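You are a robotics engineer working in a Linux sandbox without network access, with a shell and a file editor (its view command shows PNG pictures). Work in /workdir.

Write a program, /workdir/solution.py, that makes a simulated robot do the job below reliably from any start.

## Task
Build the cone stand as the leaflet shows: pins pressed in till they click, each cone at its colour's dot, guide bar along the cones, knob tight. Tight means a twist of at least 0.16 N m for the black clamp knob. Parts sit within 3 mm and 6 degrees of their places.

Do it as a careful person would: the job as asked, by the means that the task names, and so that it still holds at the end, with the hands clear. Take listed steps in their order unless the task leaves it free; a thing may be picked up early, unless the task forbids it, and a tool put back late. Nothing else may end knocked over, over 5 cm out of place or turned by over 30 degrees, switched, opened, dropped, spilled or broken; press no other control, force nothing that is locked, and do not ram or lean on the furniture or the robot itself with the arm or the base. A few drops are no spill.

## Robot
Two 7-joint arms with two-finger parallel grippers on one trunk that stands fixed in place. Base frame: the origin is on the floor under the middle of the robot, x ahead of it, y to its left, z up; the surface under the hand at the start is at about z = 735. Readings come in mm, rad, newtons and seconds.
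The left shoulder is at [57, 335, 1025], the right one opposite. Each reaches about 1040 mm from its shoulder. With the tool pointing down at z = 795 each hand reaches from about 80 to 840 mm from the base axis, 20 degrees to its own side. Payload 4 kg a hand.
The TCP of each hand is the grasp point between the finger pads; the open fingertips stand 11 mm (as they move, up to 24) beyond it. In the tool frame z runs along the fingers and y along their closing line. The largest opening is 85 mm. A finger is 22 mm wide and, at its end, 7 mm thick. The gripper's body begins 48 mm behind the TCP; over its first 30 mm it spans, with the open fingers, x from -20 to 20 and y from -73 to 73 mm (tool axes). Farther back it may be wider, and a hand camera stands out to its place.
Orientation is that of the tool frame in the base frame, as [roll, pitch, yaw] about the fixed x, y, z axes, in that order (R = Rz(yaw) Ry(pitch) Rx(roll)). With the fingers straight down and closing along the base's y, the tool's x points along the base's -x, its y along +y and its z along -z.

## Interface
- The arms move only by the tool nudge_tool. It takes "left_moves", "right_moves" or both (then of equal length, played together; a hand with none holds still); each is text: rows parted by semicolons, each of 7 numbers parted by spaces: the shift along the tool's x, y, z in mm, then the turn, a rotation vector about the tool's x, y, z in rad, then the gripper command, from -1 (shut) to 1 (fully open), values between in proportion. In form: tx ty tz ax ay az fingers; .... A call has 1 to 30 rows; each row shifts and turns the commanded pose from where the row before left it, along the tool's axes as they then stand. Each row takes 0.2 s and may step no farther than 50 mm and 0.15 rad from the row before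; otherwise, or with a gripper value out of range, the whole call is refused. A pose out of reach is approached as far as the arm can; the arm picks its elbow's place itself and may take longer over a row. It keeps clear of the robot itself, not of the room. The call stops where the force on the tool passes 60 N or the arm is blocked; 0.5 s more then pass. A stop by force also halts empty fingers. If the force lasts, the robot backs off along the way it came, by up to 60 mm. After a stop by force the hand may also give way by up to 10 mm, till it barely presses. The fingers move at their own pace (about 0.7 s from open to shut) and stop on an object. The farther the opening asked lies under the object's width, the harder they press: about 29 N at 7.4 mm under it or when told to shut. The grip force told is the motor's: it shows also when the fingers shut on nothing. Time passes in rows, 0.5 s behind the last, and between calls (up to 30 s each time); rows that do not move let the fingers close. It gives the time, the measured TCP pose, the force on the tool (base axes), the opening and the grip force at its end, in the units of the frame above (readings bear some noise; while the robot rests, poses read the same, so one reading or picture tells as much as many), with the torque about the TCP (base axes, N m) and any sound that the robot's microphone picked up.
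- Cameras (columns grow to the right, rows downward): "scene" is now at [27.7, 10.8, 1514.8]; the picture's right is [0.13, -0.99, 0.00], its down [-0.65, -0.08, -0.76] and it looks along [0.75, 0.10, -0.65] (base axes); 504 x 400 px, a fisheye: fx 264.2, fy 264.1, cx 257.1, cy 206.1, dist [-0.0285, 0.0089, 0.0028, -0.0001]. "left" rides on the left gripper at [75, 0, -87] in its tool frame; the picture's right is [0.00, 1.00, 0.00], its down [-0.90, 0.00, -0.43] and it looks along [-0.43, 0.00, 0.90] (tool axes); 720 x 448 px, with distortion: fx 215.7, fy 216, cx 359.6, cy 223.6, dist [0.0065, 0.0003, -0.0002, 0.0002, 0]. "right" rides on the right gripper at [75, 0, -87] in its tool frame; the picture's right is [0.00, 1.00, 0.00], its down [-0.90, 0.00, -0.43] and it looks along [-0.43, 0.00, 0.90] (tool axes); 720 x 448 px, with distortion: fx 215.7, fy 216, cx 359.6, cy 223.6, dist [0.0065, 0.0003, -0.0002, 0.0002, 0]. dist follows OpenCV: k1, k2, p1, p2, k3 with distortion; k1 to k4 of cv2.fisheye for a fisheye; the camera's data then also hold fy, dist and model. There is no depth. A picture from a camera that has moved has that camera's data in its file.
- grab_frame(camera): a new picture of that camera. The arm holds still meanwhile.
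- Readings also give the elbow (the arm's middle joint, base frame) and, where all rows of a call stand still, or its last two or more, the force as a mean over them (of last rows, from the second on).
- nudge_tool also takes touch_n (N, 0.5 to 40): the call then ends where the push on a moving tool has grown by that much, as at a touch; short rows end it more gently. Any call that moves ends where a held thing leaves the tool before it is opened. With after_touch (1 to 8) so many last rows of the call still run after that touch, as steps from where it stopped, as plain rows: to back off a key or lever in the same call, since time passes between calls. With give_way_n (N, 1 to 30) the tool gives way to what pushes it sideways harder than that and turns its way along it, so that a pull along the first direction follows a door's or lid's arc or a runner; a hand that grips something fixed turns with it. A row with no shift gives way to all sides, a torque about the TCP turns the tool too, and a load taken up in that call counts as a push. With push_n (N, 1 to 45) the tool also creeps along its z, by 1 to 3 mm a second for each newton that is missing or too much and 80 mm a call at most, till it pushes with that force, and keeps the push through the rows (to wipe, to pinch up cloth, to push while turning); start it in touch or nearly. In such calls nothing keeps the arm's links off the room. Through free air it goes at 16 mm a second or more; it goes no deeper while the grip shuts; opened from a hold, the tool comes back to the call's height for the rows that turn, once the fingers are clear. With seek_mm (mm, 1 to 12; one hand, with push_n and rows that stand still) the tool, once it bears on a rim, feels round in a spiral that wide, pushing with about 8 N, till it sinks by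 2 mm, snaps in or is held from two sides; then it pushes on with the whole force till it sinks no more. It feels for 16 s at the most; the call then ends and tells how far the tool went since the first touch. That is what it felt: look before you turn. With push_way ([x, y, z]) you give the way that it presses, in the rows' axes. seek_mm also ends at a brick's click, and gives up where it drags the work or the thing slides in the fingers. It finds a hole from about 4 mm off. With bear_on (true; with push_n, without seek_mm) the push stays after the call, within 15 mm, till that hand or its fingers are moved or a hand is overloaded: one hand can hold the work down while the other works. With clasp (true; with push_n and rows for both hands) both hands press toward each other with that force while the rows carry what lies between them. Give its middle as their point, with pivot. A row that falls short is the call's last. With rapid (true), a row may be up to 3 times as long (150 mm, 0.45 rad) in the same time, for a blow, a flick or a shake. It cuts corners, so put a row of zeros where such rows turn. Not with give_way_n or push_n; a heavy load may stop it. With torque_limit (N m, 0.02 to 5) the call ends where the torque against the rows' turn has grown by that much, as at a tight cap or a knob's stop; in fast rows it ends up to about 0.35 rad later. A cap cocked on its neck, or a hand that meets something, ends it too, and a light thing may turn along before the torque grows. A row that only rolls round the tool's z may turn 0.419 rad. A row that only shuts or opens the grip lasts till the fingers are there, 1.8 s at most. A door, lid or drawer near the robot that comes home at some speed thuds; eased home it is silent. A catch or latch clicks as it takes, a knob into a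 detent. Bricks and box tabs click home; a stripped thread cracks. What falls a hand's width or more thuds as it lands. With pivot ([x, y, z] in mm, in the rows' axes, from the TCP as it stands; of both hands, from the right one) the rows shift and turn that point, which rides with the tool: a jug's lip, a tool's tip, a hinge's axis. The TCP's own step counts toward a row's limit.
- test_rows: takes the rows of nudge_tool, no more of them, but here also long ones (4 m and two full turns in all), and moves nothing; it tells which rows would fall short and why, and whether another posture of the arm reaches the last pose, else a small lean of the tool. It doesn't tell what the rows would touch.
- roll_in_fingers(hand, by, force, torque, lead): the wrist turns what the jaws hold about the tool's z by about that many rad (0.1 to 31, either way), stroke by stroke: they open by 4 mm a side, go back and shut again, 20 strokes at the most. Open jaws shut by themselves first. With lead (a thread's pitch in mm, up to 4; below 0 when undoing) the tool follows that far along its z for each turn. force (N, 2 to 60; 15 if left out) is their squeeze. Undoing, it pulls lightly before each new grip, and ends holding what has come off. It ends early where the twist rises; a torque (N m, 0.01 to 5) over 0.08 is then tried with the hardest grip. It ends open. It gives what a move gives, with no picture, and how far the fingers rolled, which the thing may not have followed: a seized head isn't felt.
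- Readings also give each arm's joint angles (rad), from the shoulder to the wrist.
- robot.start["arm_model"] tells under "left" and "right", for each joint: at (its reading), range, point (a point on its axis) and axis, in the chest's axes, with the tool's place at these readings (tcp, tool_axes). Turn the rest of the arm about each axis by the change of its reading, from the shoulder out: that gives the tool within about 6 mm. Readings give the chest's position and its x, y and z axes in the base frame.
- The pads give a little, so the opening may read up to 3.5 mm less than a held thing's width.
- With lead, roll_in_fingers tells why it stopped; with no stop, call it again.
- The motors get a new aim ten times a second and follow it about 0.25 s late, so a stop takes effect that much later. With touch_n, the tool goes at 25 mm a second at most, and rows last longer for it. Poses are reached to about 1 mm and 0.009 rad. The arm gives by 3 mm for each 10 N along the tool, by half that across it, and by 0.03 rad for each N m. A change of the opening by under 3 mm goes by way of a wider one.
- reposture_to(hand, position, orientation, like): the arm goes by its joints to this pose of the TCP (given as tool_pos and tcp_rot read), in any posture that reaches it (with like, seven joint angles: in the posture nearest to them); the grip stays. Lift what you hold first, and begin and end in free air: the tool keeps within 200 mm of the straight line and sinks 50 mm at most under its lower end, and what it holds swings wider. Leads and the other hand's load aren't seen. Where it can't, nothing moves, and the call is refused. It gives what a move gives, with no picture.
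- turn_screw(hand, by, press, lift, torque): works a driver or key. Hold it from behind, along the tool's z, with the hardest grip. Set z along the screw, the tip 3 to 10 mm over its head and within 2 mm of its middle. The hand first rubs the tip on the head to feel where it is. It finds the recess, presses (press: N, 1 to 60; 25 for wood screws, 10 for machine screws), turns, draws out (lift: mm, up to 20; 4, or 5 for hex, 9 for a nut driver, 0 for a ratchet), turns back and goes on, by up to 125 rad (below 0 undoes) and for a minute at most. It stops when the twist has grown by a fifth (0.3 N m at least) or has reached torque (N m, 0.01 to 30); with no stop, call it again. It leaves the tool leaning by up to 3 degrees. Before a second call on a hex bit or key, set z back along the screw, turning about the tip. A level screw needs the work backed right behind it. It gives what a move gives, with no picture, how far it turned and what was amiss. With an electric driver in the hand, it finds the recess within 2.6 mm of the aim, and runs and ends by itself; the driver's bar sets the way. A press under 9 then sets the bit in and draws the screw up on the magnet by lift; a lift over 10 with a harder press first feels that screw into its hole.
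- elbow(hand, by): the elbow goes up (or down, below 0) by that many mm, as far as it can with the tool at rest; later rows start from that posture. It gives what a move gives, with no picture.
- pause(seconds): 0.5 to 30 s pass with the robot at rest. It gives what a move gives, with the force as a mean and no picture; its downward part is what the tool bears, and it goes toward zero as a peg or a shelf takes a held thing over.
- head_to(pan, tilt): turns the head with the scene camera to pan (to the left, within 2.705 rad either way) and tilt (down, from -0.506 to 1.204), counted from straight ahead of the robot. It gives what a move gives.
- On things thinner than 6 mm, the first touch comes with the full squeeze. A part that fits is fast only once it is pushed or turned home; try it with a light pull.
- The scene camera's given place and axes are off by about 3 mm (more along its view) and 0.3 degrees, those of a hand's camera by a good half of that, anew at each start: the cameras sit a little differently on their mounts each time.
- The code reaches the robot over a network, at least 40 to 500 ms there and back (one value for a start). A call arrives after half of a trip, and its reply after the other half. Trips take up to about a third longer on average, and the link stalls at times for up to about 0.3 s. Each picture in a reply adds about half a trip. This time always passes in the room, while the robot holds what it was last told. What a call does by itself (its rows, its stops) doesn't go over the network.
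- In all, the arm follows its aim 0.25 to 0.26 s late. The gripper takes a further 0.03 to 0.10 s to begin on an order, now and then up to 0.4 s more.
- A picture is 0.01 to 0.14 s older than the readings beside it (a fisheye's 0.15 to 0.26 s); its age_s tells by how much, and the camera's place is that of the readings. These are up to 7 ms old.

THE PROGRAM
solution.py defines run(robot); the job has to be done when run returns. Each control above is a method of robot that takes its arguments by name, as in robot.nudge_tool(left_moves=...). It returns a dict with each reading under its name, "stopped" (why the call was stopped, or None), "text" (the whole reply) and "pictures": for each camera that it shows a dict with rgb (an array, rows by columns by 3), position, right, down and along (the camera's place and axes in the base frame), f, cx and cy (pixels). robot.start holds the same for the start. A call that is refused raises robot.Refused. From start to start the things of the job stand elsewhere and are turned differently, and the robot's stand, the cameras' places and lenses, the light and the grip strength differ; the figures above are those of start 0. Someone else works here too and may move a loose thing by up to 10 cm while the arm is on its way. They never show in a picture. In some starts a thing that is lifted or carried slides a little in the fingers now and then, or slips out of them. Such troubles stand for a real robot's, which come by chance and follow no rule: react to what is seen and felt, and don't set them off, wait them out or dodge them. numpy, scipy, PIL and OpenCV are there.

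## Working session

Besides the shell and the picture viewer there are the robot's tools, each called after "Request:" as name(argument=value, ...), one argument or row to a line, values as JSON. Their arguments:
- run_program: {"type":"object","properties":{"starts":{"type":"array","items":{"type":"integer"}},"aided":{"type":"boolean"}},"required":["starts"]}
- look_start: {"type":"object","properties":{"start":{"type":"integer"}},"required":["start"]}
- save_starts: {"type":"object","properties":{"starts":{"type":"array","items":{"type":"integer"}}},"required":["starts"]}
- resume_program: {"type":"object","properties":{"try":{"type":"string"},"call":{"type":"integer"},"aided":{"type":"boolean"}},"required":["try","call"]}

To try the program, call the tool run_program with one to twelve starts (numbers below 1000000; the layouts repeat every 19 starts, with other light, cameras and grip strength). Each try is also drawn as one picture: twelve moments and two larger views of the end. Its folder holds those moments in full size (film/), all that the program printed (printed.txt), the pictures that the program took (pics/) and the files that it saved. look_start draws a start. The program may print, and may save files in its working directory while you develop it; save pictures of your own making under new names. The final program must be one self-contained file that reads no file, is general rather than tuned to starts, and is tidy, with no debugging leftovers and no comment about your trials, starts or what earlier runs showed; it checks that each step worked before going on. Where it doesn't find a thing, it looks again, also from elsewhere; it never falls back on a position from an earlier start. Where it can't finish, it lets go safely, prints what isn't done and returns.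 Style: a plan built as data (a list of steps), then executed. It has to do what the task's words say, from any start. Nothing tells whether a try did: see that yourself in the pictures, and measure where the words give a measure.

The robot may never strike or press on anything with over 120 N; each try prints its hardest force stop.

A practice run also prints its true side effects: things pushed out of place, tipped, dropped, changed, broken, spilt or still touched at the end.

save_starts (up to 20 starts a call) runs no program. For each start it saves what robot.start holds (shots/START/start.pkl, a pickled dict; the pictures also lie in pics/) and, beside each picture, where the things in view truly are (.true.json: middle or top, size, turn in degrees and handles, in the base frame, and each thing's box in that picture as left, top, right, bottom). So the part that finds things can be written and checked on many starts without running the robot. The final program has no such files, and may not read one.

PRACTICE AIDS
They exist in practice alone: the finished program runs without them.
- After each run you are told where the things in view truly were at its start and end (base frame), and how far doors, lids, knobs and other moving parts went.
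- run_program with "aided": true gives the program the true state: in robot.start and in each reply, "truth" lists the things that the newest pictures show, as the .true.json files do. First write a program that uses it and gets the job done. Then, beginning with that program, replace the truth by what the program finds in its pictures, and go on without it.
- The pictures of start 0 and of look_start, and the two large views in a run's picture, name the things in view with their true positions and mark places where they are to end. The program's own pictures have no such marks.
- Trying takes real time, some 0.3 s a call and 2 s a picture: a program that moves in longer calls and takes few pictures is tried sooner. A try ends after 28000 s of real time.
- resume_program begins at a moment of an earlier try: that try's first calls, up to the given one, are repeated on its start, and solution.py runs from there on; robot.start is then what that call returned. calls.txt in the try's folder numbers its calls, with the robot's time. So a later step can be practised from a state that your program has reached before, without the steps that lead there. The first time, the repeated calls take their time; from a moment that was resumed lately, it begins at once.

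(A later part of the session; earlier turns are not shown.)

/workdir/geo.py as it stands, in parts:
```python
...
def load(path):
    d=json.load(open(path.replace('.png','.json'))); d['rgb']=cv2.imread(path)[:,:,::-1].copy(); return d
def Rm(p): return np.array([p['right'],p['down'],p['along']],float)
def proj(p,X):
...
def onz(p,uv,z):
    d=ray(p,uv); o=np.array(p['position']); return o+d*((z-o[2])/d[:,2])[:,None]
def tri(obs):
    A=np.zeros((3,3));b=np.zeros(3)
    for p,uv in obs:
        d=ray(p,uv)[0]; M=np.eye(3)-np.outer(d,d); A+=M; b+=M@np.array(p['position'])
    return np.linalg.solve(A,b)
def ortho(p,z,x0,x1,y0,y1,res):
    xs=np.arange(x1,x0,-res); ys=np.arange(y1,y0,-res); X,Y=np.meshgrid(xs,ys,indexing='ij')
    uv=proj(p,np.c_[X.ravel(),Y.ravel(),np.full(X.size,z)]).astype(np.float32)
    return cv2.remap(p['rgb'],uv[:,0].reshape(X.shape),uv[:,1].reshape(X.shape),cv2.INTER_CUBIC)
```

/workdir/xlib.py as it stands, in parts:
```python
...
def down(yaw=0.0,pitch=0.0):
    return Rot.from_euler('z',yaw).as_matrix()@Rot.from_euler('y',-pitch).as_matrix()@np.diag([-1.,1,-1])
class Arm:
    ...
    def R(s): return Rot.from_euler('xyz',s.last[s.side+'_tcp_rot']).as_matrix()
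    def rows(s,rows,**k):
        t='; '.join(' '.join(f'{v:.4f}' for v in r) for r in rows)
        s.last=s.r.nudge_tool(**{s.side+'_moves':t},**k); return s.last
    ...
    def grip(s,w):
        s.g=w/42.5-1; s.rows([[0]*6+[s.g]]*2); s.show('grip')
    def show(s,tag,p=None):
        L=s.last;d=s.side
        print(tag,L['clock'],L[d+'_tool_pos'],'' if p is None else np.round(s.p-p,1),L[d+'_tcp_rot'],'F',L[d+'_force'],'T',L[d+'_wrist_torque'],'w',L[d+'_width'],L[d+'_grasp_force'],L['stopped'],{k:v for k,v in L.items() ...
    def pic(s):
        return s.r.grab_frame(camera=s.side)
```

View /workdir/tmp/a.png

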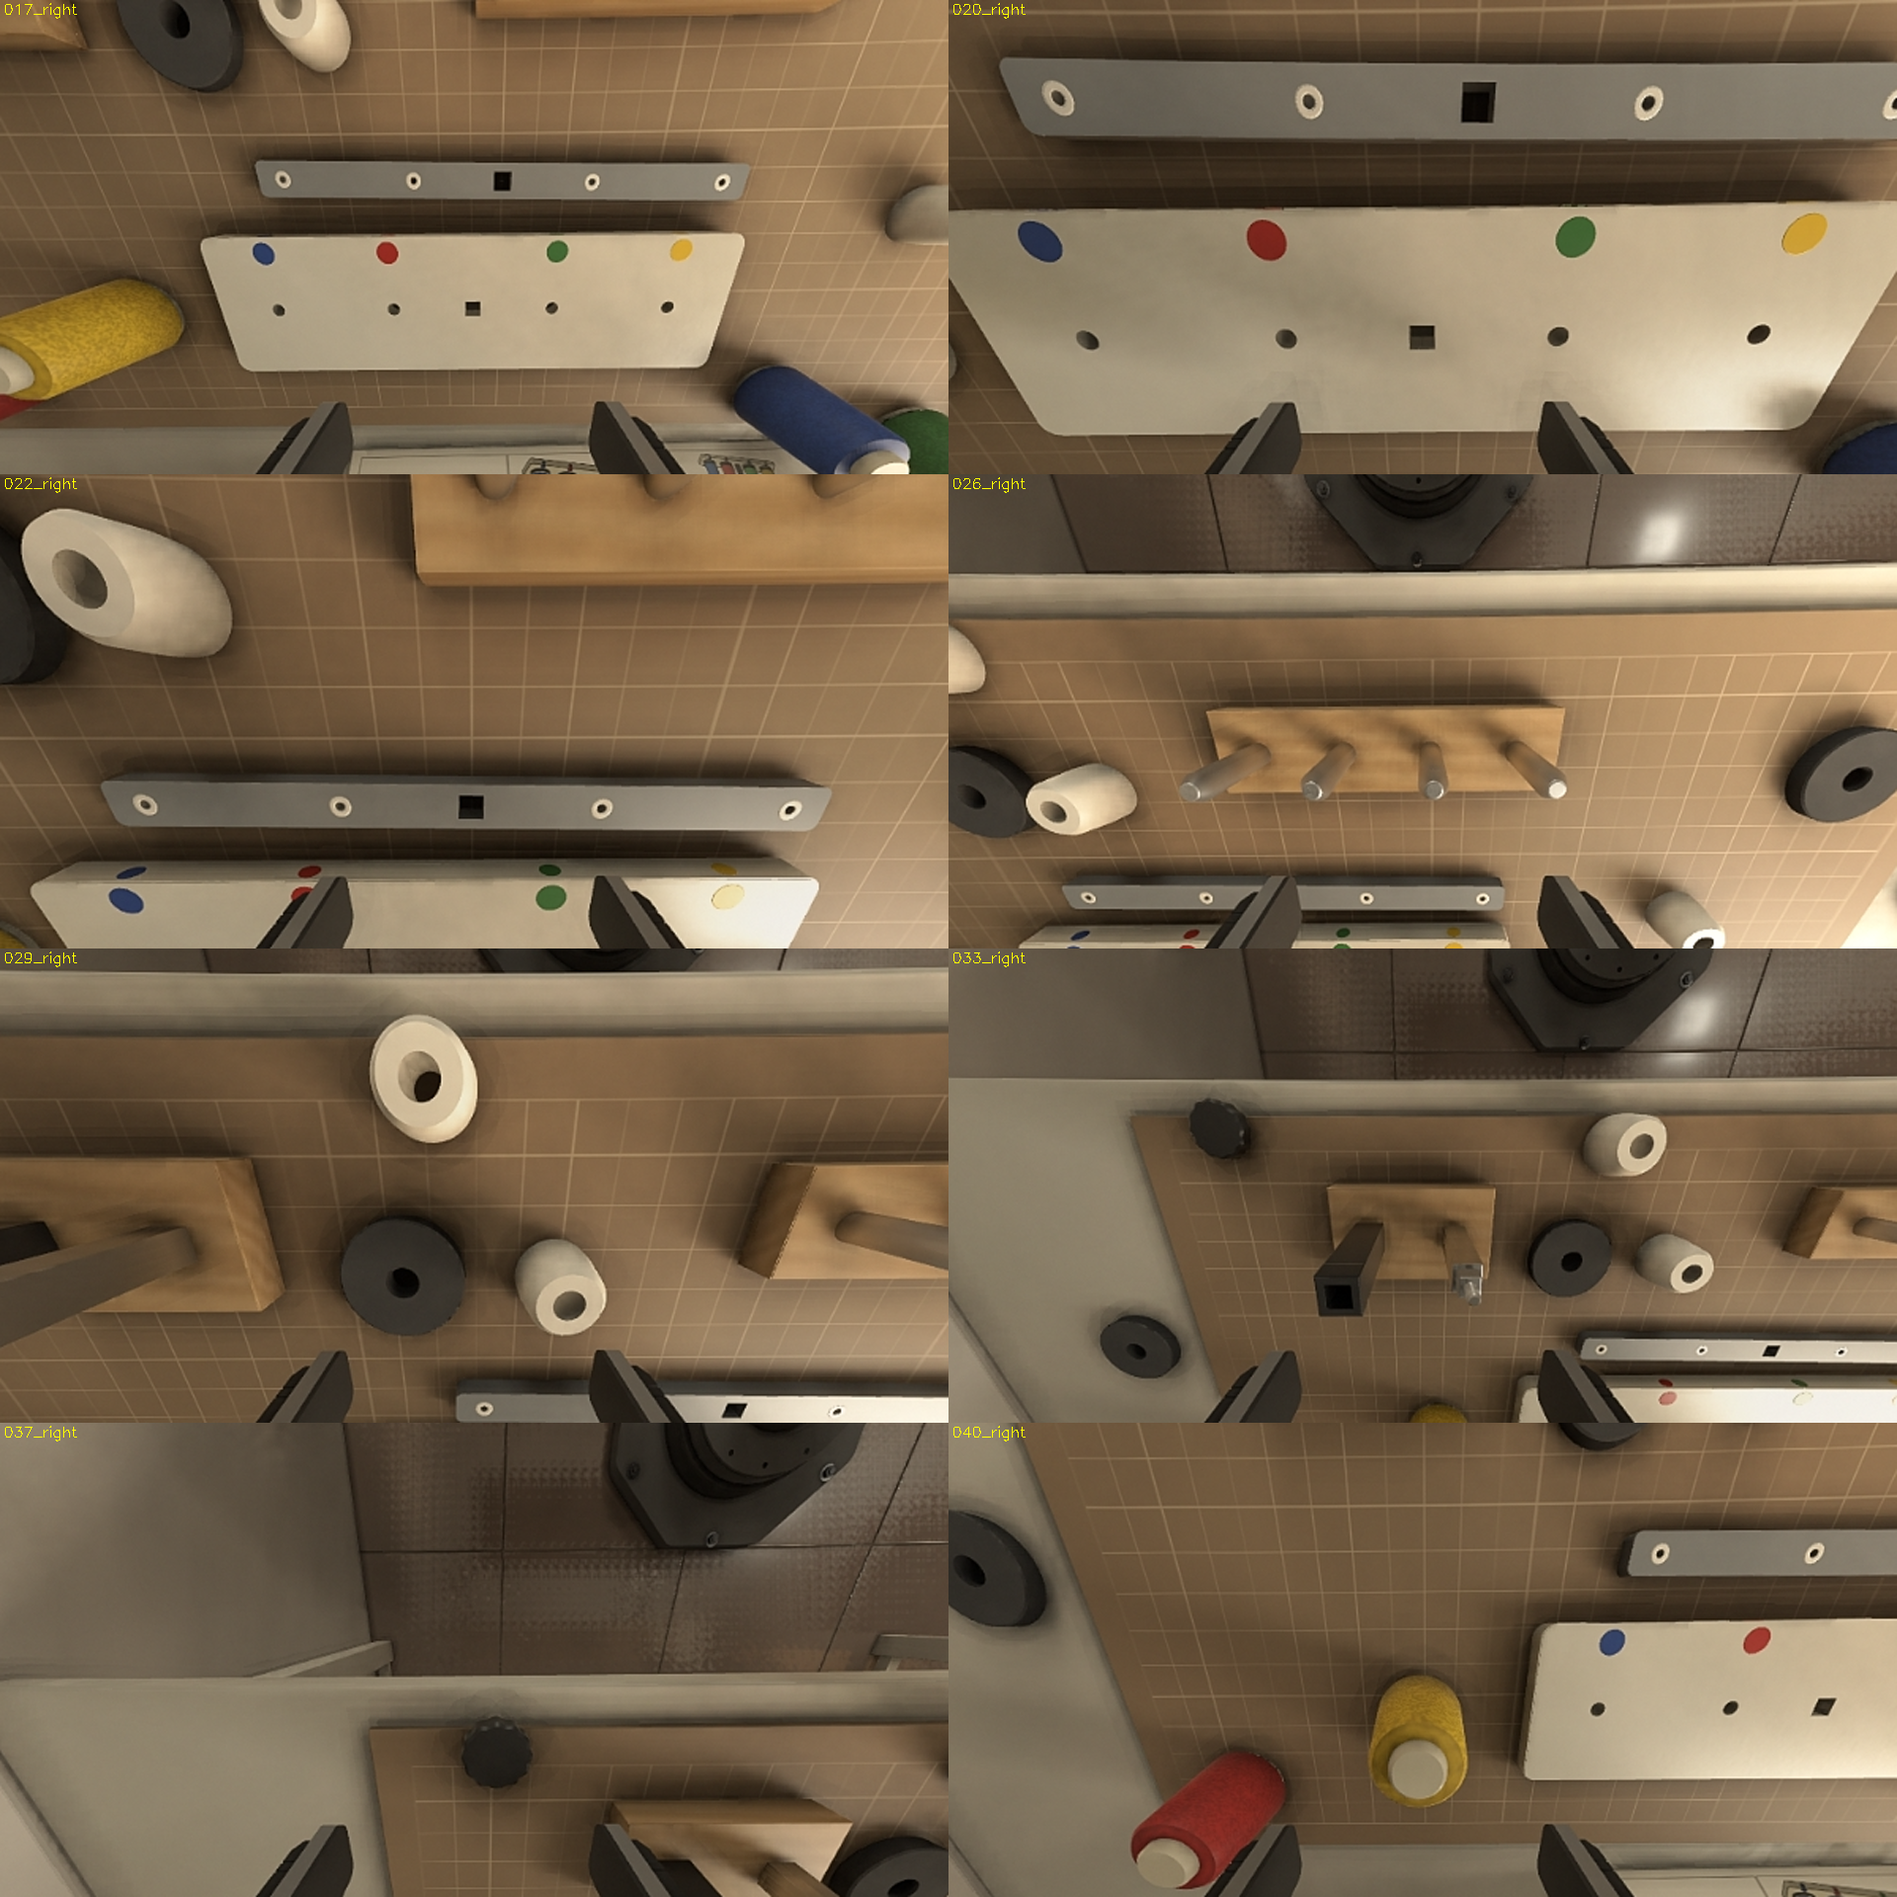

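View /workdir/tmp/b.png

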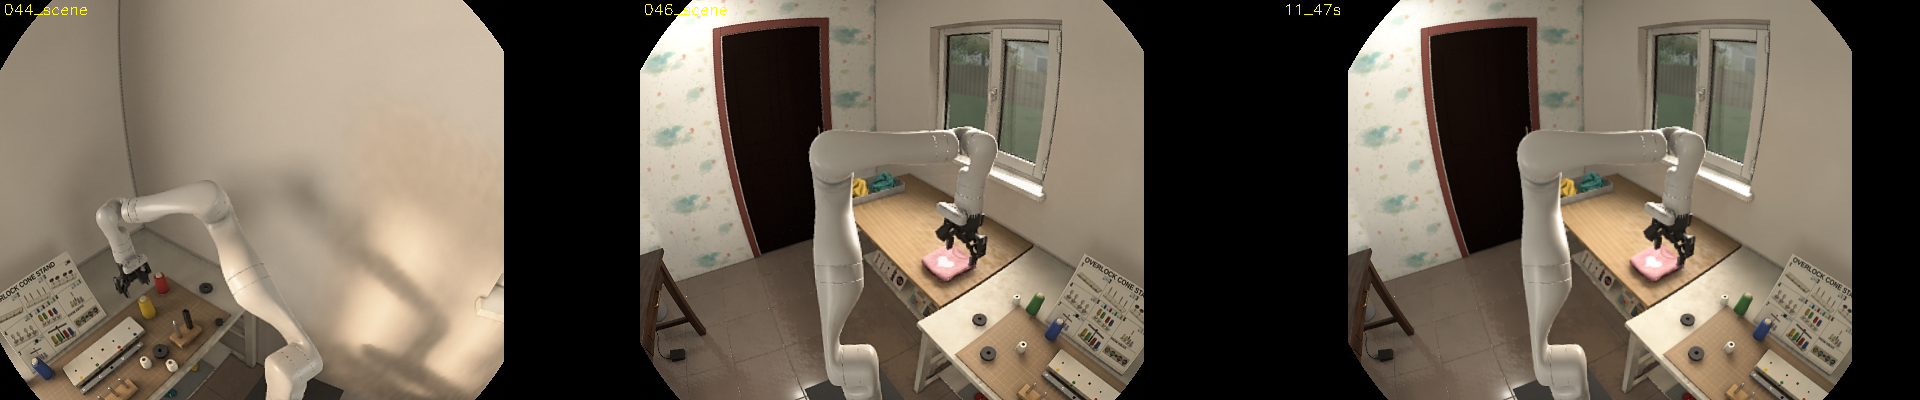

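```bash
cd /workdir; cat xlib.py > solution.py; cat >> solution.py <<'E'
def run(robot):
    a=Arm(robot,'right')
    seen={}
    def T(r):
        for t in r.get('truth',[]):
            if 'pin' in t['name'] or 'knob' in t['name'] or not any(w in t['name'] for w in ['cone','pad','mast','bar']): seen[(t['name'],tuple(t['centre']))]=t
    c=a.p; R=down()
    def mv(d,n,extra=0,**k):
        nonlocal c
        d=np.array(d,float); c=c+d
        a.rows([[*(R.T@d/n),0,0,0,a.g]]*n+[[0]*6+[a.g]]*extra,**k); a.show(str((d,n,extra,k)),c); T(a.last)
    mv([100,0,0],3); mv([0,0,0],1); mv([0,0,0],1)
    mv([0,100,-100],4); mv([0,0,0],1); a.last=robot.pause(seconds=1); a.show('pause',c)
    mv([0,-100,0],10); mv([0,0,0],1)
    mv([0,100,0],4,3); mv([0,0,0],1)
    mv([1,0,0],1);mv([1,0,0],1);mv([.5,0,0],1);mv([-.5,0,0],1);mv([-.5,0,0],1);mv([0,.5,0],1);mv([0,.5,0],1);mv([0,-.5,0],1);mv([0,0,-.5],1)
    mv([0,0,-100],10); T(a.pic())
    mv([-30,50,-30],10); T(a.pic())
    a.grip(0); a.pic()
    mv([160,0,-50],6)
    mv([0,0,-60],20,touch_n=3); print(a.last['text'])
    mv([0,0,0],2); mv([0,0,10],2); mv([0,0,0],2)
    mv([0,0,0],10,push_n=10); print(a.last['text'])
    mv([0,0,0],2);mv([0,0,10],2); mv([0,0,0],2)
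    a.grip(85)
    mv([0,0,150],5)
    mv([-190,-470,0],15); T(a.pic())
    mv([0,0,-120],5); T(a.pic())
    for k,t in seen.items(): print(t)
E
python3 - <<'E'
from geo import *
P='runs/003_start0/pics/'
np.set_printoptions(precision=1,suppress=True)
p=load(P+'020_right.png')
o=ortho(p,761,580,700,-300,80,.25)
g=o.astype(float).min(2); bg=cv2.medianBlur(o.min(2),151).astype(float)
n,l,st,c=cv2.connectedComponentsWithStats((g<bg*.72).astype(np.uint8))
for i in range(1,n):
    if 200<st[i,4]<5000: print(700-c[i,1]*.25,80-c[i,0]*.25,st[i,2:4]*.25,np.sqrt(st[i,4]/np.pi)*.5)
o2=ortho(p,753,540,580,-300,80,.25)
cv2.imwrite('tmp/a.png',np.vstack([o,o2])[:,:,::-1])
E
```

```text
689.3169642857143 -26.99004120879121 [25.  23.8] 13.183216521636506
679.2462885641382 -172.8495708652285 [66.2 32.2] 18.52183791729591
688.4228350957417 -206.9151186053158 [63.8 23.8] 16.68656863885655
685.9541251778094 46.29249644381223 [55.5 15.8] 14.959005648344574
686.8530303030303 -258.50454545454545 [16.2  1.5] 5.124506377219443
685.9213973799127 -119.38755458515283 [16.2  1.5] 4.268868817851167
667.5892857142857 67.5453091684435 [12.5 21. ] 12.218319713454786
644.1722488038278 -287.4677033492823 [ 2.8 34.2] 7.063644573399003
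637.1742424242424 -110.96340766152088 [10.8 10.8] 11.797499639070242
637.5767759562841 -166.17185792349727 [8.8 8.5] 8.53307602594411
637.968576195773 -246.62374860956618 [8.5 8.5] 8.458140866632984
636.9286885245901 -55.976229508196724 [8.8 8.2] 8.53307602594411
636.3962418300654 23.881808278867105 [8.5 8.5] 8.547053227819513
617.9914675767918 -287.50767918088735 [ 2.8 16.5] 4.828685034557822
599.9376569037656 -247.01328451882847 [13.8 13.8] 13.790944746275178
599.5494929006085 -166.44594320486814 [14.2 14. ] 14.005658405114735
598.9664457332228 -56.127381938690974 [14.  13.8] 13.860015018459311
598.4764365440265 23.761575031004547 [14.2 13.5] 13.874361378803979
587.7533482142857 -256.99832589285717 [17.2  4. ] 5.970821321441846
587.2189088775909 -213.5115369573719 [69.   6.5] 14.264627395869413
582.891581632653 78.15561224489795 [5.8 8.2] 5.585191925620057
582.579383886256 -84.21208530805688 [14.8  1.5] 4.097663541116445
```

Request:
run_program(
  starts=[0],
  aided=true,
)

```text
start 0: the program ran to its end; ended at 55 s after 40 calls; force stops 0; side effects: none; picture: runs/004_start0/film.png
truly, at the start (base frame, mm): cone stand base middle [640.0, -110.0, 751.0], turned -90.0 degrees; grey felt pad middle [480.0, 254.0, 747.0], turned -54.0 degrees; white cone insert middle [487.0, -194.0, 758.0], turned 6.0 degrees; yellow overlock cone middle [648.0, -354.0, 789.0], turned 112.0 degrees; grey felt pad middle [568.0, 384.0, 741.0], turned -3.0 degrees; white cone insert middle [412.0, -247.0, 758.0], turned -132.0 degrees; green overlock cone middle [769.0, 266.0, 787.0], turned 123.0 degrees; grey felt pad middle [486.0, -263.0, 747.0], turned -153.0 degrees; white cone insert middle [584.0, 186.0, 758.0], turned -156.0 degrees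; red overlock cone middle [698.0, -479.0, 789.0], turned -37.0 degrees; grey felt pad middle [564.0, -602.0, 741.0], turned 140.0 degrees; white cone insert middle [754.0, 347.0, 755.0], turned 31.0 degrees; blue overlock cone middle [721.0, 134.0, 789.0], turned 80.0 degrees; black lower mast middle [465.0, -402.0, 804.0], turned -90.0 degrees; silver upper mast middle [465.0, -348.0, 806.0], turned -90.0 degrees; thread guide bar middle [561.0, -91.0, 747.0], turned -91.0 degrees
truly, at the end (base frame, mm): cone stand base middle [640.0, -110.0, 751.0], turned -90.0 degrees; grey felt pad middle [480.0, 254.0, 747.0], turned -54.0 degrees; white cone insert middle [487.0, -194.0, 758.0], turned 6.0 degrees; yellow overlock cone middle [648.0, -354.0, 789.0], turned 112.0 degrees; grey felt pad middle [568.0, 384.0, 741.0], turned -3.0 degrees; white cone insert middle [412.0, -247.0, 758.0], turned -132.0 degrees; green overlock cone middle [769.0, 266.0, 787.0], turned 123.0 degrees; grey felt pad middle [486.0, -263.0, 747.0], turned -153.0 degrees; white cone insert middle [584.0, 186.0, 758.0], turned -156.0 degrees; red overlock cone middle [698.0, -479.0, 789.0], turned -37.0 degrees; grey felt pad middle [564.0, -602.0, 741.0], turned 140.0 degrees; white cone insert middle [754.0, 347.0, 755.0], turned 31.0 degrees; blue overlock cone middle [721.0, 134.0, 789.0], turned 80.0 degrees; black lower mast middle [465.0, -402.0, 804.0], turned -90.0 degrees; silver upper mast middle [465.0, -348.0, 806.0], turned -90.0 degrees; thread guide bar middle [561.0, -91.0, 747.0], turned -91.0 degrees
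1] T [0.0, 0.02, -0.01] w 0.1 19.0 None {}
(array([ 0.,  0., 10.]), 2, 0, {}) 36.9 [659.8, -17.5, 795.2] [ 0.4  0.5 34.8] [-3.142, 0.002, 3.142] F [-0.4, -0.5, -0.1] T [0.01, -0.01, 0.03] w 0.1 21.4 None {}
(array([0., 0., 0.]), 2, 0, {}) 38.0 [659.7, -17.6, 794.6] [ 0.3  0.4 34.2] [-3.142, 0.0, 3.142] F [0.6, 0.0, 0.6] T [-0.01, -0.01, -0.02] w 0.1 20.6 None {}
(array([0., 0., 0.]), 10, 0, {'push_n': 10}) 40.7 [660.2, -17.2, 784.8] [ 0.8  0.8 24.4] [-3.142, 0.002, 3.142] F [-3.3, -1.8, 9.7] T [-0.04, 0.09, 0.05] w 0.1 19.1 None {}
clock: 40.7
left_tool_pos: [486.7, 241.2, 1077.4]
left_tcp_rot: [-3.141, 0.0, -3.14]
left_force: [-1.1, -0.4, 0.8]
left_mean force: [-0.14, 0.03, 0.26]
left_wrist_torque: [0.03, -0.03, 0.01]
left_width: 85.0
left_grasp_force: 0.0
left_joint angles: [-0.49, 0.539, -1.194, 1.374, 0.497, 1.553, 2.484]
left_elbow: [241.2, 439.4, 1389.2]
right_tool_pos: [660.2, -17.2, 784.8]
right_tcp_rot: [-3.142, 0.002, 3.142]
right_force: [-3.3, -1.8, 9.7]
right_mean force: [-2.61, -1.4, 7.25]
right_wrist_torque: [-0.04, 0.09, 0.05]
right_width: 0.1
right_grasp_force: 19.1
right_joint angles: [0.305, 1.199, -0.569, 0.773, 0.552, 1.279, 2.433]
right_elbow: [436.6, -219.7, 1180.8]
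right joints allow a turn about the tool's z of: [5.934, -0.698]
chest position: [-0.3, -0.1, 1024.9]
chest axes: [[1.0, 0.0, 0.0003], [0.0, 1.0, 0.0], [-0.0003, 0.0, 1.0]]
head pan, tilt: [0.127, 0.714]
(array([0., 0., 0.]), 2, 0, {}) 41.8 [660.2, -17.2, 784.8] [ 0.8  0.8 24.4] [-3.142, 0.002, 3.142] F [-4.4, -1.3, 9.2] T [-0.04, 0.14, 0.02] w 0.1 19.3 None {}
(array([ 0.,  0., 10.]), 2, 0, {}) 43.0 [658.9, -18.0, 787.1] [-0.5  0.  16.7] [-3.142, 0.0, 3.142] F [0.8, 0.4, 0.4] T [0.0, -0.01, 0.02] w 0.1 21.0 None {}
(array([0., 0., 0.]), 2, 0, {}) 44.1 [658.9, -18.0, 787.1] [-0.5  0.  16.7] [-3.142, 0.0, 3.142] F [-1.1, -0.8, -0.6] T [0.02, -0.02, 0.0] w 0.1 21.1 None {}
grip 46.0 [658.9, -18.1, 787.0]  [-3.142, 0.0, 3.142] F [-0.6, 0.5, 0.9] T [0.02, -0.02, 0.02] w 85.4 0.0 None {}
(array([  0.,   0., 150.]), 5, 0, {}) 47.7 [658.9, -18.5, 938.0] [-0.5 -0.5 17.6] [3.14, 0.002, 3.142] F [0.7, 0.1, -0.5] T [0.02, 0.03, -0.01] w 85.4 0.0 None {}
(array([-190., -470.,    0.]), 15, 0, {}) 52.2 [468.6, -487.3, 938.5] [-0.8  0.7 18.1] [-3.142, 0.002, 3.142] F [-0.1, -0.1, -0.5] T [-0.05, 0.01, 0.0] w 85.4 0.1 None {}
(array([   0.,    0., -120.]), 5, 0, {}) 54.2 [469.2, -485.3, 818.3] [-0.2  2.7 17.9] [3.14, 0.0, 3.142] F [0.0, -0.1, 0.0] T [0.0, -0.01, -0.01] w 85.4 0.1 None {}
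```

```bash
cd /workdir; cat $(ls -d runs/* | tail -1)/printed.txt | cut -c1-260 | grep -v "chest\|elbow\|head pan"
```

```text
(array([100.,   0.,   0.]), 3, 0, {}) 1.2 [527.8, -168.9, 1088.5] [-0.1 -0.4 -2.4] [3.14, -0.004, -3.14] F [0.6, 0.3, 0.3] T [-0.04, 0.02, -0.01] w 85.2 0.0 None {}
(array([0., 0., 0.]), 1, 0, {}) 2.1 [527.4, -169.0, 1088.9] [-0.5 -0.5 -2. ] [3.142, 0.0, -3.142] F [0.0, -0.1, 0.5] T [0.0, 0.03, -0.01] w 85.2 0.0 None {}
(array([0., 0., 0.]), 1, 0, {}) 3.0 [527.4, -169.0, 1089.0] [-0.5 -0.5 -1.9] [3.142, 0.0, -3.142] F [0.0, 0.5, -0.2] T [0.04, 0.01, -0.01] w 85.2 0.1 None {}
(array([   0.,  100., -100.]), 4, 0, {}) 4.7 [529.5, -70.1, 991.8] [ 1.6 -1.6  0.9] [-3.14, 0.0, -3.142] F [-0.3, 0.2, 0.5] T [-0.02, -0.05, 0.0] w 85.2 0.0 None {}
(array([0., 0., 0.]), 1, 0, {}) 5.5 [529.4, -70.1, 991.7] [ 1.5 -1.6  0.8] [3.142, 0.0, -3.142] F [-0.2, 0.6, 0.0] T [0.01, 0.0, 0.01] w 85.2 0.0 None {}
pause 7.2 [529.4, -70.1, 991.7] [ 1.5 -1.6  0.8] [3.142, 0.0, -3.142] F [-0.5, 0.4, 0.1] T [0.0, 0.02, -0.02] w 85.2 0.1 None {}
(array([   0., -100.,    0.]), 10, 0, {}) 9.9 [528.7, -168.3, 992.6] [0.8 0.2 1.7] [3.14, 0.002, -3.142] F [-0.5, -0.3, 0.8] T [0.04, 0.01, 0.0] w 85.2 0.1 None {}
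(array([0., 0., 0.]), 1, 0, {}) 10.8 [528.8, -168.3, 992.3] [0.9 0.2 1.4] [3.142, 0.0, -3.142] F [0.1, 0.3, 0.7] T [-0.02, 0.0, 0.0] w 85.2 0.1 None {}
(array([  0., 100.,   0.]), 4, 3, {}) 12.9 [527.6, -68.7, 991.8] [-0.3 -0.2  0.9] [3.142, 0.0, -3.142] F [-0.5, 0.4, -0.2] T [0.0, 0.0, -0.01] w 85.2 0.1 None {}
(array([0., 0., 0.]), 1, 0, {}) 13.8 [527.6, -68.6, 992.0] [-0.3 -0.1  1.1] [3.142, 0.0, -3.142] F [0.3, 0.0, 0.3] T [0.02, -0.04, -0.05] w 85.2 0.0 None {}
(array([1., 0., 0.]), 1, 0, {}) 14.7 [528.6, -68.4, 991.7] [-0.3  0.1  0.8] [3.142, 0.0, -3.142] F [-0.2, -0.4, 0.1] T [0.02, 0.0, 0.03] w 85.2 0.0 None {}
(array([1., 0., 0.]), 1, 0, {}) 15.6 [530.0, -68.3, 990.9] [ 0.1  0.2 -0. ] [3.142, 0.0, -3.142] F [-0.6, -0.9, -0.3] T [-0.03, -0.03, -0.01] w 85.2 0.1 None {}
(array([0.5, 0. , 0. ]), 1, 0, {}) 16.5 [529.9, -68.3, 991.1] [-0.5  0.2  0.2] [3.142, 0.0, -3.142] F [0.5, -0.8, 0.4] T [0.01, -0.01, -0.03] w 85.2 0.0 None {}
(array([-0.5,  0. ,  0. ]), 1, 0, {}) 17.4 [530.1, -69.3, 991.1] [ 0.2 -0.8  0.2] [3.142, 0.0, -3.142] F [-0.4, -0.2, 0.3] T [0.02, 0.04, -0.04] w 85.2 0.1 None {}
(array([-0.5,  0. ,  0. ]), 1, 0, {}) 18.2 [529.0, -69.3, 991.3] [-0.4 -0.8  0.4] [3.142, 0.0, -3.142] F [-0.5, 0.4, -0.3] T [-0.01, -0.04, 0.01] w 85.2 0.0 None {}
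(array([0. , 0.5, 0. ]), 1, 0, {}) 19.1 [530.1, -69.3, 990.2] [ 0.7 -1.3 -0.7] [3.142, 0.0, -3.142] F [0.2, 0.1, -0.7] T [-0.01, 0.01, 0.03] w 85.2 0.0 None {}
(array([0. , 0.5, 0. ]), 1, 0, {}) 20.1 [528.9, -68.2, 990.2] [-0.5 -0.7 -0.7] [3.142, 0.0, -3.14] F [-1.0, 0.2, 0.7] T [0.0, 0.01, -0.03] w 85.2 0.0 None {}
(array([ 0. , -0.5,  0. ]), 1, 0, {}) 21.0 [529.0, -68.4, 990.2] [-0.4 -0.4 -0.7] [3.142, 0.0, -3.142] F [0.0, -0.2, -0.9] T [0.04, -0.02, 0.01] w 85.2 0.0 None {}
(array([ 0. ,  0. , -0.5]), 1, 0, {}) 21.9 [529.0, -68.4, 990.2] [-0.4 -0.4 -0.2] [3.142, 0.0, -3.142] F [-0.8, -0.7, -0.3] T [-0.02, 0.0, 0.05] w 85.2 0.1 None {}
(array([   0.,    0., -100.]), 10, 0, {}) 24.5 [528.8, -67.9, 890.4] [-0.6  0.1 -0. ] [3.142, 0.0, -3.14] F [0.3, 0.4, 0.1] T [0.0, 0.01, -0.02] w 85.2 0.1 None {}
(array([-30.,  50., -30.]), 10, 0, {}) 27.5 [499.2, -18.1, 860.3] [-0.2 -0.1 -0.1] [3.142, 0.0, -3.14] F [0.0, 0.2, -0.4] T [-0.01, -0.03, -0.02] w 85.2 0.0 None {}
grip 29.7 [499.4, -18.2, 860.8]  [3.142, 0.0, -3.142] F [-0.2, 0.6, 0.2] T [-0.01, 0.02, 0.0] w 0.1 21.3 None {}
(array([160.,   0., -50.]), 6, 0, {}) 31.9 [657.1, -18.0, 810.3] [-2.3  0.  -0.1] [3.14, -0.004, 3.142] F [0.3, 0.1, -0.5] T [-0.05, 0.01, 0.02] w 0.1 20.4 None {}
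(array([  0.,   0., -60.]), 20, 0, {'touch_n': 3}) 34.7 [660.1, -18.7, 784.9] [ 0.7 -0.7 34.5] [-3.142, 0.0, 3.142] F [0.0, -0.2, 0.7] T [-0.01, -0.02, -0.01] w 0.1 18.8 stopped in row 11 (right hand): the force on the tool changed by as much as was asked; the
clock: 34.7
left_tool_pos: [486.9, 241.3, 1077.2]
left_tcp_rot: [-3.141, 0.0, -3.14]
left_force: [-1.0, 0.5, 0.5]
left_wrist_torque: [-0.01, -0.02, 0.02]
left_width: 85.0
left_grasp_force: 0.1
left_joint angles: [-0.49, 0.539, -1.194, 1.374, 0.497, 1.553, 2.484]
right_tool_pos: [660.1, -18.7, 784.9]
right_tcp_rot: [-3.142, 0.0, 3.142]
right_force: [0.0, -0.2, 0.7]
right_wrist_torque: [-0.01, -0.02, -0.01]
right_width: 0.1
right_grasp_force: 18.8
right_joint angles: [0.304, 1.197, -0.571, 0.775, 0.552, 1.278, 2.433]
right joints allow a turn about the tool's z of: [5.934, -0.698]
stopped in row 11 (right hand): the force on the tool changed by as much as was asked; the commanded pose now lies on the row's line, as far along as the tool got
(array([0., 0., 0.]), 2, 0, {}) 35.8 [660.2, -18.5, 784.9] [ 0.8 -0.5 34.5] [-3.142, 0.0, 3.142] F [0.0, -0.4, 1.1] T [0.0, 0.02, -0.01] w 0.1 19.0 None {}
(array([ 0.,  0., 10.]), 2, 0, {}) 36.9 [659.8, -17.5, 795.2] [ 0.4  0.5 34.8] [-3.142, 0.002, 3.142] F [-0.4, -0.5, -0.1] T [0.01, -0.01, 0.03] w 0.1 21.4 None {}
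(array([0., 0., 0.]), 2, 0, {}) 38.0 [659.7, -17.6, 794.6] [ 0.3  0.4 34.2] [-3.142, 0.0, 3.142] F [0.6, 0.0, 0.6] T [-0.01, -0.01, -0.02] w 0.1 20.6 None {}
(array([0., 0., 0.]), 10, 0, {'push_n': 10}) 40.7 [660.2, -17.2, 784.8] [ 0.8  0.8 24.4] [-3.142, 0.002, 3.142] F [-3.3, -1.8, 9.7] T [-0.04, 0.09, 0.05] w 0.1 19.1 None {}
clock: 40.7
left_tool_pos: [486.7, 241.2, 1077.4]
left_tcp_rot: [-3.141, 0.0, -3.14]
left_force: [-1.1, -0.4, 0.8]
left_mean force: [-0.14, 0.03, 0.26]
left_wrist_torque: [0.03, -0.03, 0.01]
left_width: 85.0
left_grasp_force: 0.0
left_joint angles: [-0.49, 0.539, -1.194, 1.374, 0.497, 1.553, 2.484]
right_tool_pos: [660.2, -17.2, 784.8]
right_tcp_rot: [-3.142, 0.002, 3.142]
right_force: [-3.3, -1.8, 9.7]
right_mean force: [-2.61, -1.4, 7.25]
right_wrist_torque: [-0.04, 0.09, 0.05]
right_width: 0.1
right_grasp_force: 19.1
right_joint angles: [0.305, 1.199, -0.569, 0.773, 0.552, 1.279, 2.433]
right joints allow a turn about the tool's z of: [5.934, -0.698]
(array([0., 0., 0.]), 2, 0, {}) 41.8 [660.2, -17.2, 784.8] [ 0.8  0.8 24.4] [-3.142, 0.002, 3.142] F [-4.4, -1.3, 9.2] T [-0.04, 0.14, 0.02] w 0.1 19.3 None {}
(array([ 0.,  0., 10.]), 2, 0, {}) 43.0 [658.9, -18.0, 787.1] [-0.5  0.  16.7] [-3.142, 0.0, 3.142] F [0.8, 0.4, 0.4] T [0.0, -0.01, 0.02] w 0.1 21.0 None {}
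(array([0., 0., 0.]), 2, 0, {}) 44.1 [658.9, -18.0, 787.1] [-0.5  0.  16.7] [-3.142, 0.0, 3.142] F [-1.1, -0.8, -0.6] T [0.02, -0.02, 0.0] w 0.1 21.1 None {}
grip 46.0 [658.9, -18.1, 787.0]  [-3.142, 0.0, 3.142] F [-0.6, 0.5, 0.9] T [0.02, -0.02, 0.02] w 85.4 0.0 None {}
(array([  0.,   0., 150.]), 5, 0, {}) 47.7 [658.9, -18.5, 938.0] [-0.5 -0.5 17.6] [3.14, 0.002, 3.142] F [0.7, 0.1, -0.5] T [0.02, 0.03, -0.01] w 85.4 0.0 None {}
(array([-190., -470.,    0.]), 15, 0, {}) 52.2 [468.6, -487.3, 938.5] [-0.8  0.7 18.1] [-3.142, 0.002, 3.142] F [-0.1, -0.1, -0.5] T [-0.05, 0.01, 0.0] w 85.4 0.1 None {}
(array([   0.,    0., -120.]), 5, 0, {}) 54.2 [469.2, -485.3, 818.3] [-0.2  2.7 17.9] [3.14, 0.0, 3.142] F [0.0, -0.1, 0.0] T [0.0, -0.01, -0.01] w 85.4 0.1 None {}
```

```bash
cd /workdir
python3 - <<'E'
from geo import *
import re
from scipy.spatial.transform import Rotation as Rot
from scipy.optimize import least_squares
P='runs/003_start0/pics/'
np.set_printoptions(precision=2,suppress=True)
for n,tp in [('017',[638.5, -110.6, 901.0]),('020',[660.2, -111.1, 801.3]),('022',[580.7, -91.2, 799.1]),('026',[491.3, 2.4, 857.2]),('029',[502.2, -231.9, 806.8]),('002',[660.0, -112.4, 956.8]),('040',[660.4, -352.2, 879.6])]:
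    p=load(P+n+'_right.png'); print(n,Rm(p)@(np.array(tp)-p['position']),p['age_s'])
for i in range(6):
    s=pickle.load(open(f'shots/{i}/start.pkl','rb'))
    print([Rm(s['pictures'][h])@(np.array(s[h+'_tool_pos'])-s['pictures'][h]['position']) for h in('left','right')])
X=np.array([[640-d,-110+y,761] for d in(0,38) for y in(-135,-55,55,135)],float)
obs=[]
for n in ['002','017','020','040']:
    p=load(P+n+'_right.png')
    for x in X:
        u=proj(p,x)[0]
        if not(8<u[0]<712 and 8<u[1]<250): continue
        o=ortho(p,761,x[0]-14,x[0]+14,x[1]-14,x[1]+14,.25); g=o.min(2).astype(float); m=(g<np.median(g)*.72)&(g>0)
        nn,l,st,c=cv2.connectedComponentsWithStats(m.astype(np.uint8)); k=1+np.argmin(np.linalg.norm(c[1:]-56,axis=1)+100*(st[1:,4]<300))
        q=np.array([x[0]+14-c[k,1]*.25,x[1]+14-c[k,0]*.25,761]); obs.append((p,x,proj(p,q)[0]))
def corr(p,d):
    q=dict(p); R=Rm(p); q['position']=np.array(p['position'])+R.T@d[:3]; R2=Rot.from_rotvec(d[3:]/1000).as_matrix().T@R; q['right'],q['down'],q['along']=R2; return q
r=least_squares(lambda d:np.r_[np.concatenate([proj(corr(p,d),x)[0]-u for p,x,u in obs]),d*.03],np.zeros(6),loss='soft_l1',f_scale=.3)
print(r.x,r.fun)
d=r.x; L=lambda n:corr(load(P+n+'_right.png'),d)
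m=lambda x,y,c,r_:((x-960*c)/1.6+60-.2,(y-480*r_)/1.6-.2)
p0=corr(load('shots/0/pics/000_right.png'),d)
for a,b in [((1205,801),(807,209)),((1328,800),(887,208)),((1452,799),(968,208)),((1577,798),(1049,208))]:
    print('pin',tri([(L('026'),m(*a,1,1)),(p0,(140+b[0]/3-.33,120+b[1]/3-.33))]),onz(L('026'),m(*a,1,1),822))
print('knob',tri([(L('033'),m(1233,1141,1,2)),(L('037'),m(503,1773,0,3))]))
print('rack',tri([(L('026'),m(1221,719,1,1)),(L('033'),m(1838,1202,1,2)),(L('029'),m(826,1178,0,2))]))
for z in (766,):
  print(onz(L('026'),[m(1221,719,1,1),m(1583,716,1,1),m(1244,801,1,1)],z), onz(L('033'),[m(1343,1203,1,2),m(1512,1203,1,2),m(1508,1293,1,2)],z))
ims=[ortho(L('029'),753,456,516,-293,-233,.15),ortho(L('029'),775,457,517,-224,-164,.15),ortho(L('040'),837,618,678,-384,-324,.15),ortho(L('033'),858,435,495,-432,-372,.15),ortho(L('033'),850,435,495,-378,-318,.15),ortho(L('020'),753,531,591,-151,-91+0,.15)]
ims=[i[:400,:400].copy() for i in ims]
for i in ims:
    for k in range(0,13): cv2.line(i,(int(k*5/.15),196),(int(k*5/.15),204),(0,255,255),1)
cv2.imwrite('tmp/a.png',np.vstack([np.hstack(ims[:3]),np.hstack(ims[3:])])[:,:,::-1])
E
```

```text
017 [ -0.26  29.84 112.08] 0.034
020 [ -0.36  31.42 111.91] 0.042
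022 [ -0.39  30.93 112.44] 0.04
026 [ -0.33  31.15 112.04] 0.047
029 [  0.09  31.06 112.33] 0.029
002 [ -0.99  30.   112.62] 0.034
040 [  0.27  31.03 112.  ] 0.021
[array([ -0.07,  30.74, 110.49]), array([ -0.39,  31.1 , 112.09])]
[array([ -0.63,  30.69, 110.96]), array([ -0.9 ,  29.86, 111.18])]
[array([  0.4 ,  30.39, 110.45]), array([  1.02,  30.53, 111.54])]
[array([  0.04,  30.5 , 111.15]), array([  0.38,  30.95, 111.6 ])]
[array([  0.07,  30.25, 110.65]), array([  0.98,  29.73, 111.36])]
[array([  0.19,  30.8 , 110.71]), array([ -0.41,  31.07, 111.96])]
[0.84 2.61 1.52 0.9  0.96 5.66] [-0.11 -0.23 -0.42 -0.23 -1.08 -0.2  -1.85  0.02  0.17  0.12  0.21  0.07
  0.16 -0.04  0.18 -0.11  0.33  0.15  0.27  0.16  0.13  0.06  0.19  0.08
 -0.18  0.14 -0.05 -0.    0.07 -0.06 -0.11 -0.01  0.1  -0.13  0.12 -0.15
 -0.03 -0.02 -0.32  0.18  0.09  0.08  0.15  0.08  0.09  0.06  0.09 -0.05
  0.08  0.04 -0.04  0.13  0.03  0.08  0.05  0.03  0.03  0.17]
pin [459.73 -83.27 822.96] [[460.13 -83.97 822.  ]]
pin [459.71 -37.86 822.37] [[460.12 -38.   822.  ]]
pin [460.09   8.39 821.5 ] [[460.15   8.39 822.  ]]
pin [461.48  56.73 817.56] [[460.22  54.99 822.  ]]
knob [ 401.77 -488.79  755.14]
rack [ 437.72 -109.58  754.99]
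[[ 436.99 -103.57  766.  ]
 [ 437.2    74.26  766.  ]
 [ 479.34 -103.    766.  ]] [[ 434.91 -425.84  766.  ]
 [ 435.08 -324.47  766.  ]
 [ 492.75 -322.04  766.  ]]
```

View /workdir/tmp/a.png

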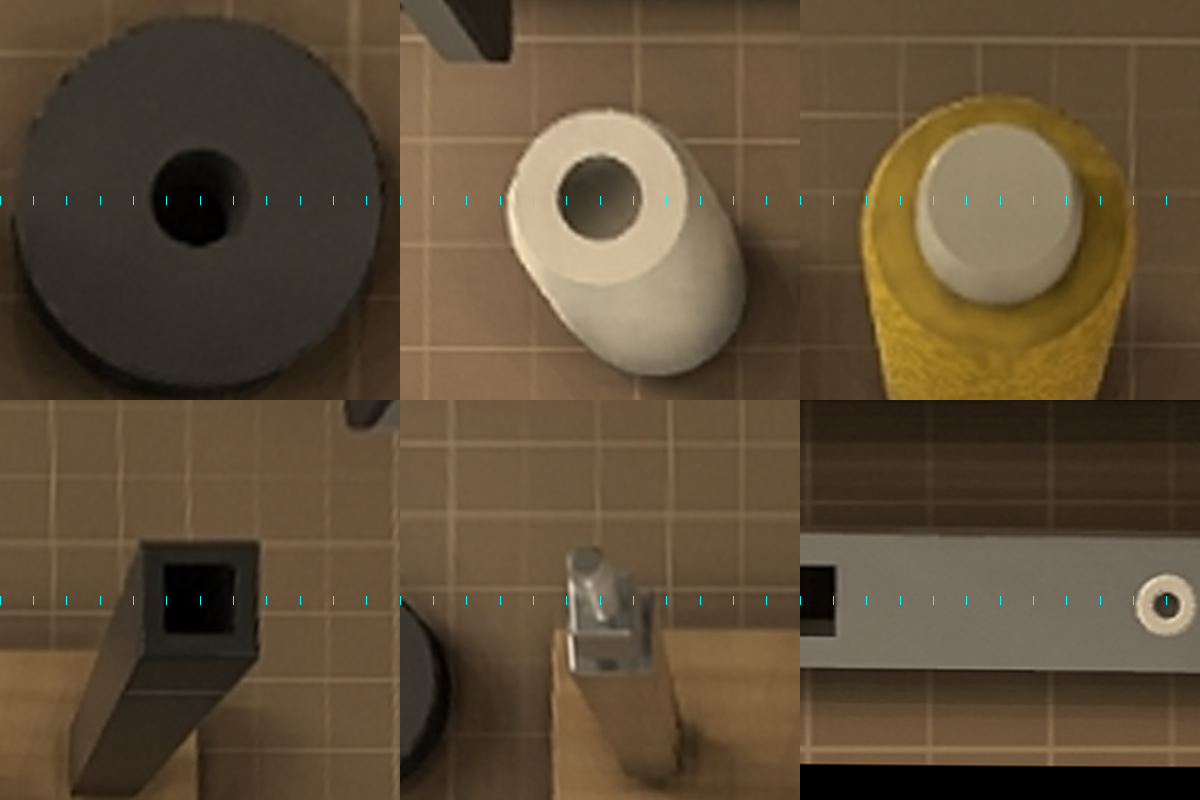

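```bash
cd /workdir; cat > xlib.py <<'E'
import numpy as np, cv2, time, pickle
from scipy.spatial.transform import Rotation as Rot
LOG=open('log.txt','w')
def log(*a): print(*a,file=LOG,flush=True)
def down(yaw=0.0,pitch=0.0):
    return Rot.from_euler('z',yaw).as_matrix()@Rot.from_euler('y',-pitch).as_matrix()@np.diag([-1.,1,-1])
class Arm:
    def __init__(s,robot,side):
        s.r=robot; s.side=side; s.last=robot.start; s.g=s.last[side+'_width']/42.5-1; s.g=min(1,s.g)
        if s.last[side+'_grasp_force']>3: s.g=-1
        s.cp,s.cR=s.p,s.R
    @property
    def p(s): return np.array(s.last[s.side+'_tool_pos'])
    @property
    def R(s): return Rot.from_euler('xyz',s.last[s.side+'_tcp_rot']).as_matrix()
    @property
    def F(s): return np.array(s.last[s.side+'_force'])
    def rows(s,rows,**k):
        t='; '.join(' '.join(f'{v:.4f}' for v in r) for r in rows)
        s.last=s.r.nudge_tool(**{s.side+'_moves':t},**k); return s.last
    def sync(s): s.cp=s.p-s.F*[.15,.15,.3]
    def go(s,p,R=None,step=40,tag=None,**k):
        p=np.array(p,float); p0,R0=s.cp,s.cR
        if R is None: R=R0
        rv=Rot.from_matrix(R0.T@R).as_rotvec()
        n=int(max(1,np.ceil(np.linalg.norm(p-p0)/step),np.ceil(np.linalg.norm(rv)/.14)))
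        rows=[]
        for i in range(n):
            Ri=R0@Rot.from_rotvec(rv*i/n).as_matrix()
            rows.append([*(Ri.T@(p-p0)/n),*(rv/n),s.g])
        for i in range(0,n,30):
            if s.rows(rows[i:i+30],**k)['stopped']: break
        s.cp,s.cR=p,R
        if s.last['stopped']:
            d=(p-p0)/np.linalg.norm(p-p0); s.cp=p0+d*((s.p-p0)@d)
        if tag or s.last['stopped'] or np.linalg.norm(s.p-p)>4: s.show(tag or 'go',p)
        return s.last
    def fine(s,p,tol=.4):
        p=np.array(p,float); s.go(p,step=8); E=[]
        for i in range(6):
            e=p-s.p; E.append(np.round(e,1).tolist())
            if np.linalg.norm(e[:2])<tol: break
            s.go(s.cp+e*.7,step=.5); s.cp=p
        log('fine',E)
    def by(s,d,**k): return s.go(s.cp+d,**k)
    def push(s,n,rows=8,**k):
        s.rows([[0]*6+[s.g]]*rows,push_n=n,**k); s.sync(); s.show(f'push{n}{k}')
    def grip(s,w):
        s.g=w/42.5-1; s.rows([[0]*6+[s.g]]*2); s.show('grip')
    def show(s,tag,p=None):
        L=s.last;d=s.side
        extra=[l for l in L['text'].split('\n') if not l.startswith(('clock','left','right_','right joints','chest','head','stopped in row'))]
        log(tag,L['clock'],L[d+'_tool_pos'],'' if p is None else np.round(s.p-p,1),'F',L[d+'_force'],'T',L[d+'_wrist_torque'],'w',L[d+'_width'],L[d+'_grasp_force'],(L['stopped'] or '')[:70],*extra)
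    def pic(s):
        return s.r.grab_frame(camera=s.side)
E
cat xlib.py > solution.py; cat >> solution.py <<'E'
def run(robot):
    t0=time.time()
    a=Arm(robot,'right'); b=Arm(robot,'left')
    b.go([560,100,1000],down(-1.0,0.5)); b.go([640,-20,900],down(-np.pi/2,0.7),tag='obs'); log(b.last['left_joint angles'])
    R=down(-np.pi/2); H=np.array([640,-165,0.])
    def pick(x,y,z,w,R=R):
        a.go([*a.cp[:2],1050]); a.go([x,y,1050],R); a.grip(w); a.go([x,y,z+40]); a.fine([x,y,z]); a.grip(0); a.pic(); a.by([0,0,40],step=8,tag='lift'); a.go([x,y,1050])
    def over(z):
        a.go(H+[0,0,1050],R); a.go(H+[0,0,z+20]); a.fine(H+[0,0,z]); a.pic(); b.pic()
    def leave(w):
        a.grip(w); a.by([0,0,30],step=8);a.by([0,0,40]); a.pic(); b.pic(); log('real',time.time()-t0)
    pick(460,-84,825,30); over(761+75+5)
    a.by([0,0,-30],step=2,touch_n=4); a.pic(); b.pic(); a.push(10); a.push(20); a.push(30); leave(30)
    pick(486,-263,763,72); over(819+22+8); a.by([0,0,-75],step=5,touch_n=3); leave(68)
    pick(487,-194,772,52); over(819+31+8); a.by([0,0,-70],step=5,touch_n=3); leave(50)
    pick(698,-479,812,75); over(819+71+8); a.by([0,0,-70],step=5,touch_n=3); leave(70)
    pick(465,-402,855,40); over(761+105+5); a.by([0,0,-30],step=2,touch_n=4); a.push(10); a.push(25); leave(40)
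    pick(465,-348,840,36); b.go([640,-20,980]); over(855+90+8); a.by([0,0,-35],step=2,touch_n=4); a.push(10); a.push(25); leave(36)
E
```

```text
(no output)
```

Request:
run_program(
  starts=[0],
  aided=true,
)

```text
start 0: the program ran to its end; ended at 353 s after 191 calls; force stops 5, the hardest at 68 N; side effects: none; picture: runs/005_start0/film.png
truly, at the start (base frame, mm): cone stand base middle [640.0, -110.0, 751.0], turned -90.0 degrees; grey felt pad middle [480.0, 254.0, 747.0], turned -54.0 degrees; white cone insert middle [487.0, -194.0, 758.0], turned 6.0 degrees; yellow overlock cone middle [648.0, -354.0, 789.0], turned 112.0 degrees; grey felt pad middle [568.0, 384.0, 741.0], turned -3.0 degrees; white cone insert middle [412.0, -247.0, 758.0], turned -132.0 degrees; green overlock cone middle [769.0, 266.0, 787.0], turned 123.0 degrees; grey felt pad middle [486.0, -263.0, 747.0], turned -153.0 degrees; white cone insert middle [584.0, 186.0, 758.0], turned -156.0 degrees; red overlock cone middle [698.0, -479.0, 789.0], turned -37.0 degrees; grey felt pad middle [564.0, -602.0, 741.0], turned 140.0 degrees; white cone insert middle [754.0, 347.0, 755.0], turned 31.0 degrees; blue overlock cone middle [721.0, 134.0, 789.0], turned 80.0 degrees; black lower mast middle [465.0, -402.0, 804.0], turned -90.0 degrees; silver upper mast middle [465.0, -348.0, 806.0], turned -90.0 degrees; thread guide bar middle [561.0, -91.0, 747.0], turned -91.0 degrees
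truly, at the end (base frame, mm): cone stand base middle [640.0, -110.0, 751.0], turned -90.0 degrees; grey felt pad middle [480.0, 254.0, 747.0], turned -54.0 degrees; yellow overlock cone middle [648.0, -354.0, 789.0], turned 112.0 degrees; grey felt pad middle [568.0, 384.0, 741.0], turned -3.0 degrees; white cone insert middle [412.0, -247.0, 758.0], turned -132.0 degrees; green overlock cone middle [769.0, 266.0, 787.0], turned 124.0 degrees; grey felt pad middle [639.0, -165.0, 767.0], turned -156.0 degrees; white cone insert middle [584.0, 186.0, 758.0], turned -156.0 degrees; red overlock cone middle [639.0, -165.0, 821.0], turned -46.0 degrees; grey felt pad middle [564.0, -602.0, 741.0], turned 140.0 degrees; white cone insert middle [753.0, 347.0, 755.0], turned 31.0 degrees; blue overlock cone middle [721.0, 134.0, 789.0], turned 80.0 degrees; black lower mast middle [674.0, -221.0, 770.0], turned -120.0 degrees; silver upper mast middle [656.0, -111.0, 768.0], turned 4.0 degrees; thread guide bar middle [561.0, -91.0, 747.0], turned -91.0 degrees; cone pin middle [460.0, 54.0, 786.0], turned -90.0 degrees
```

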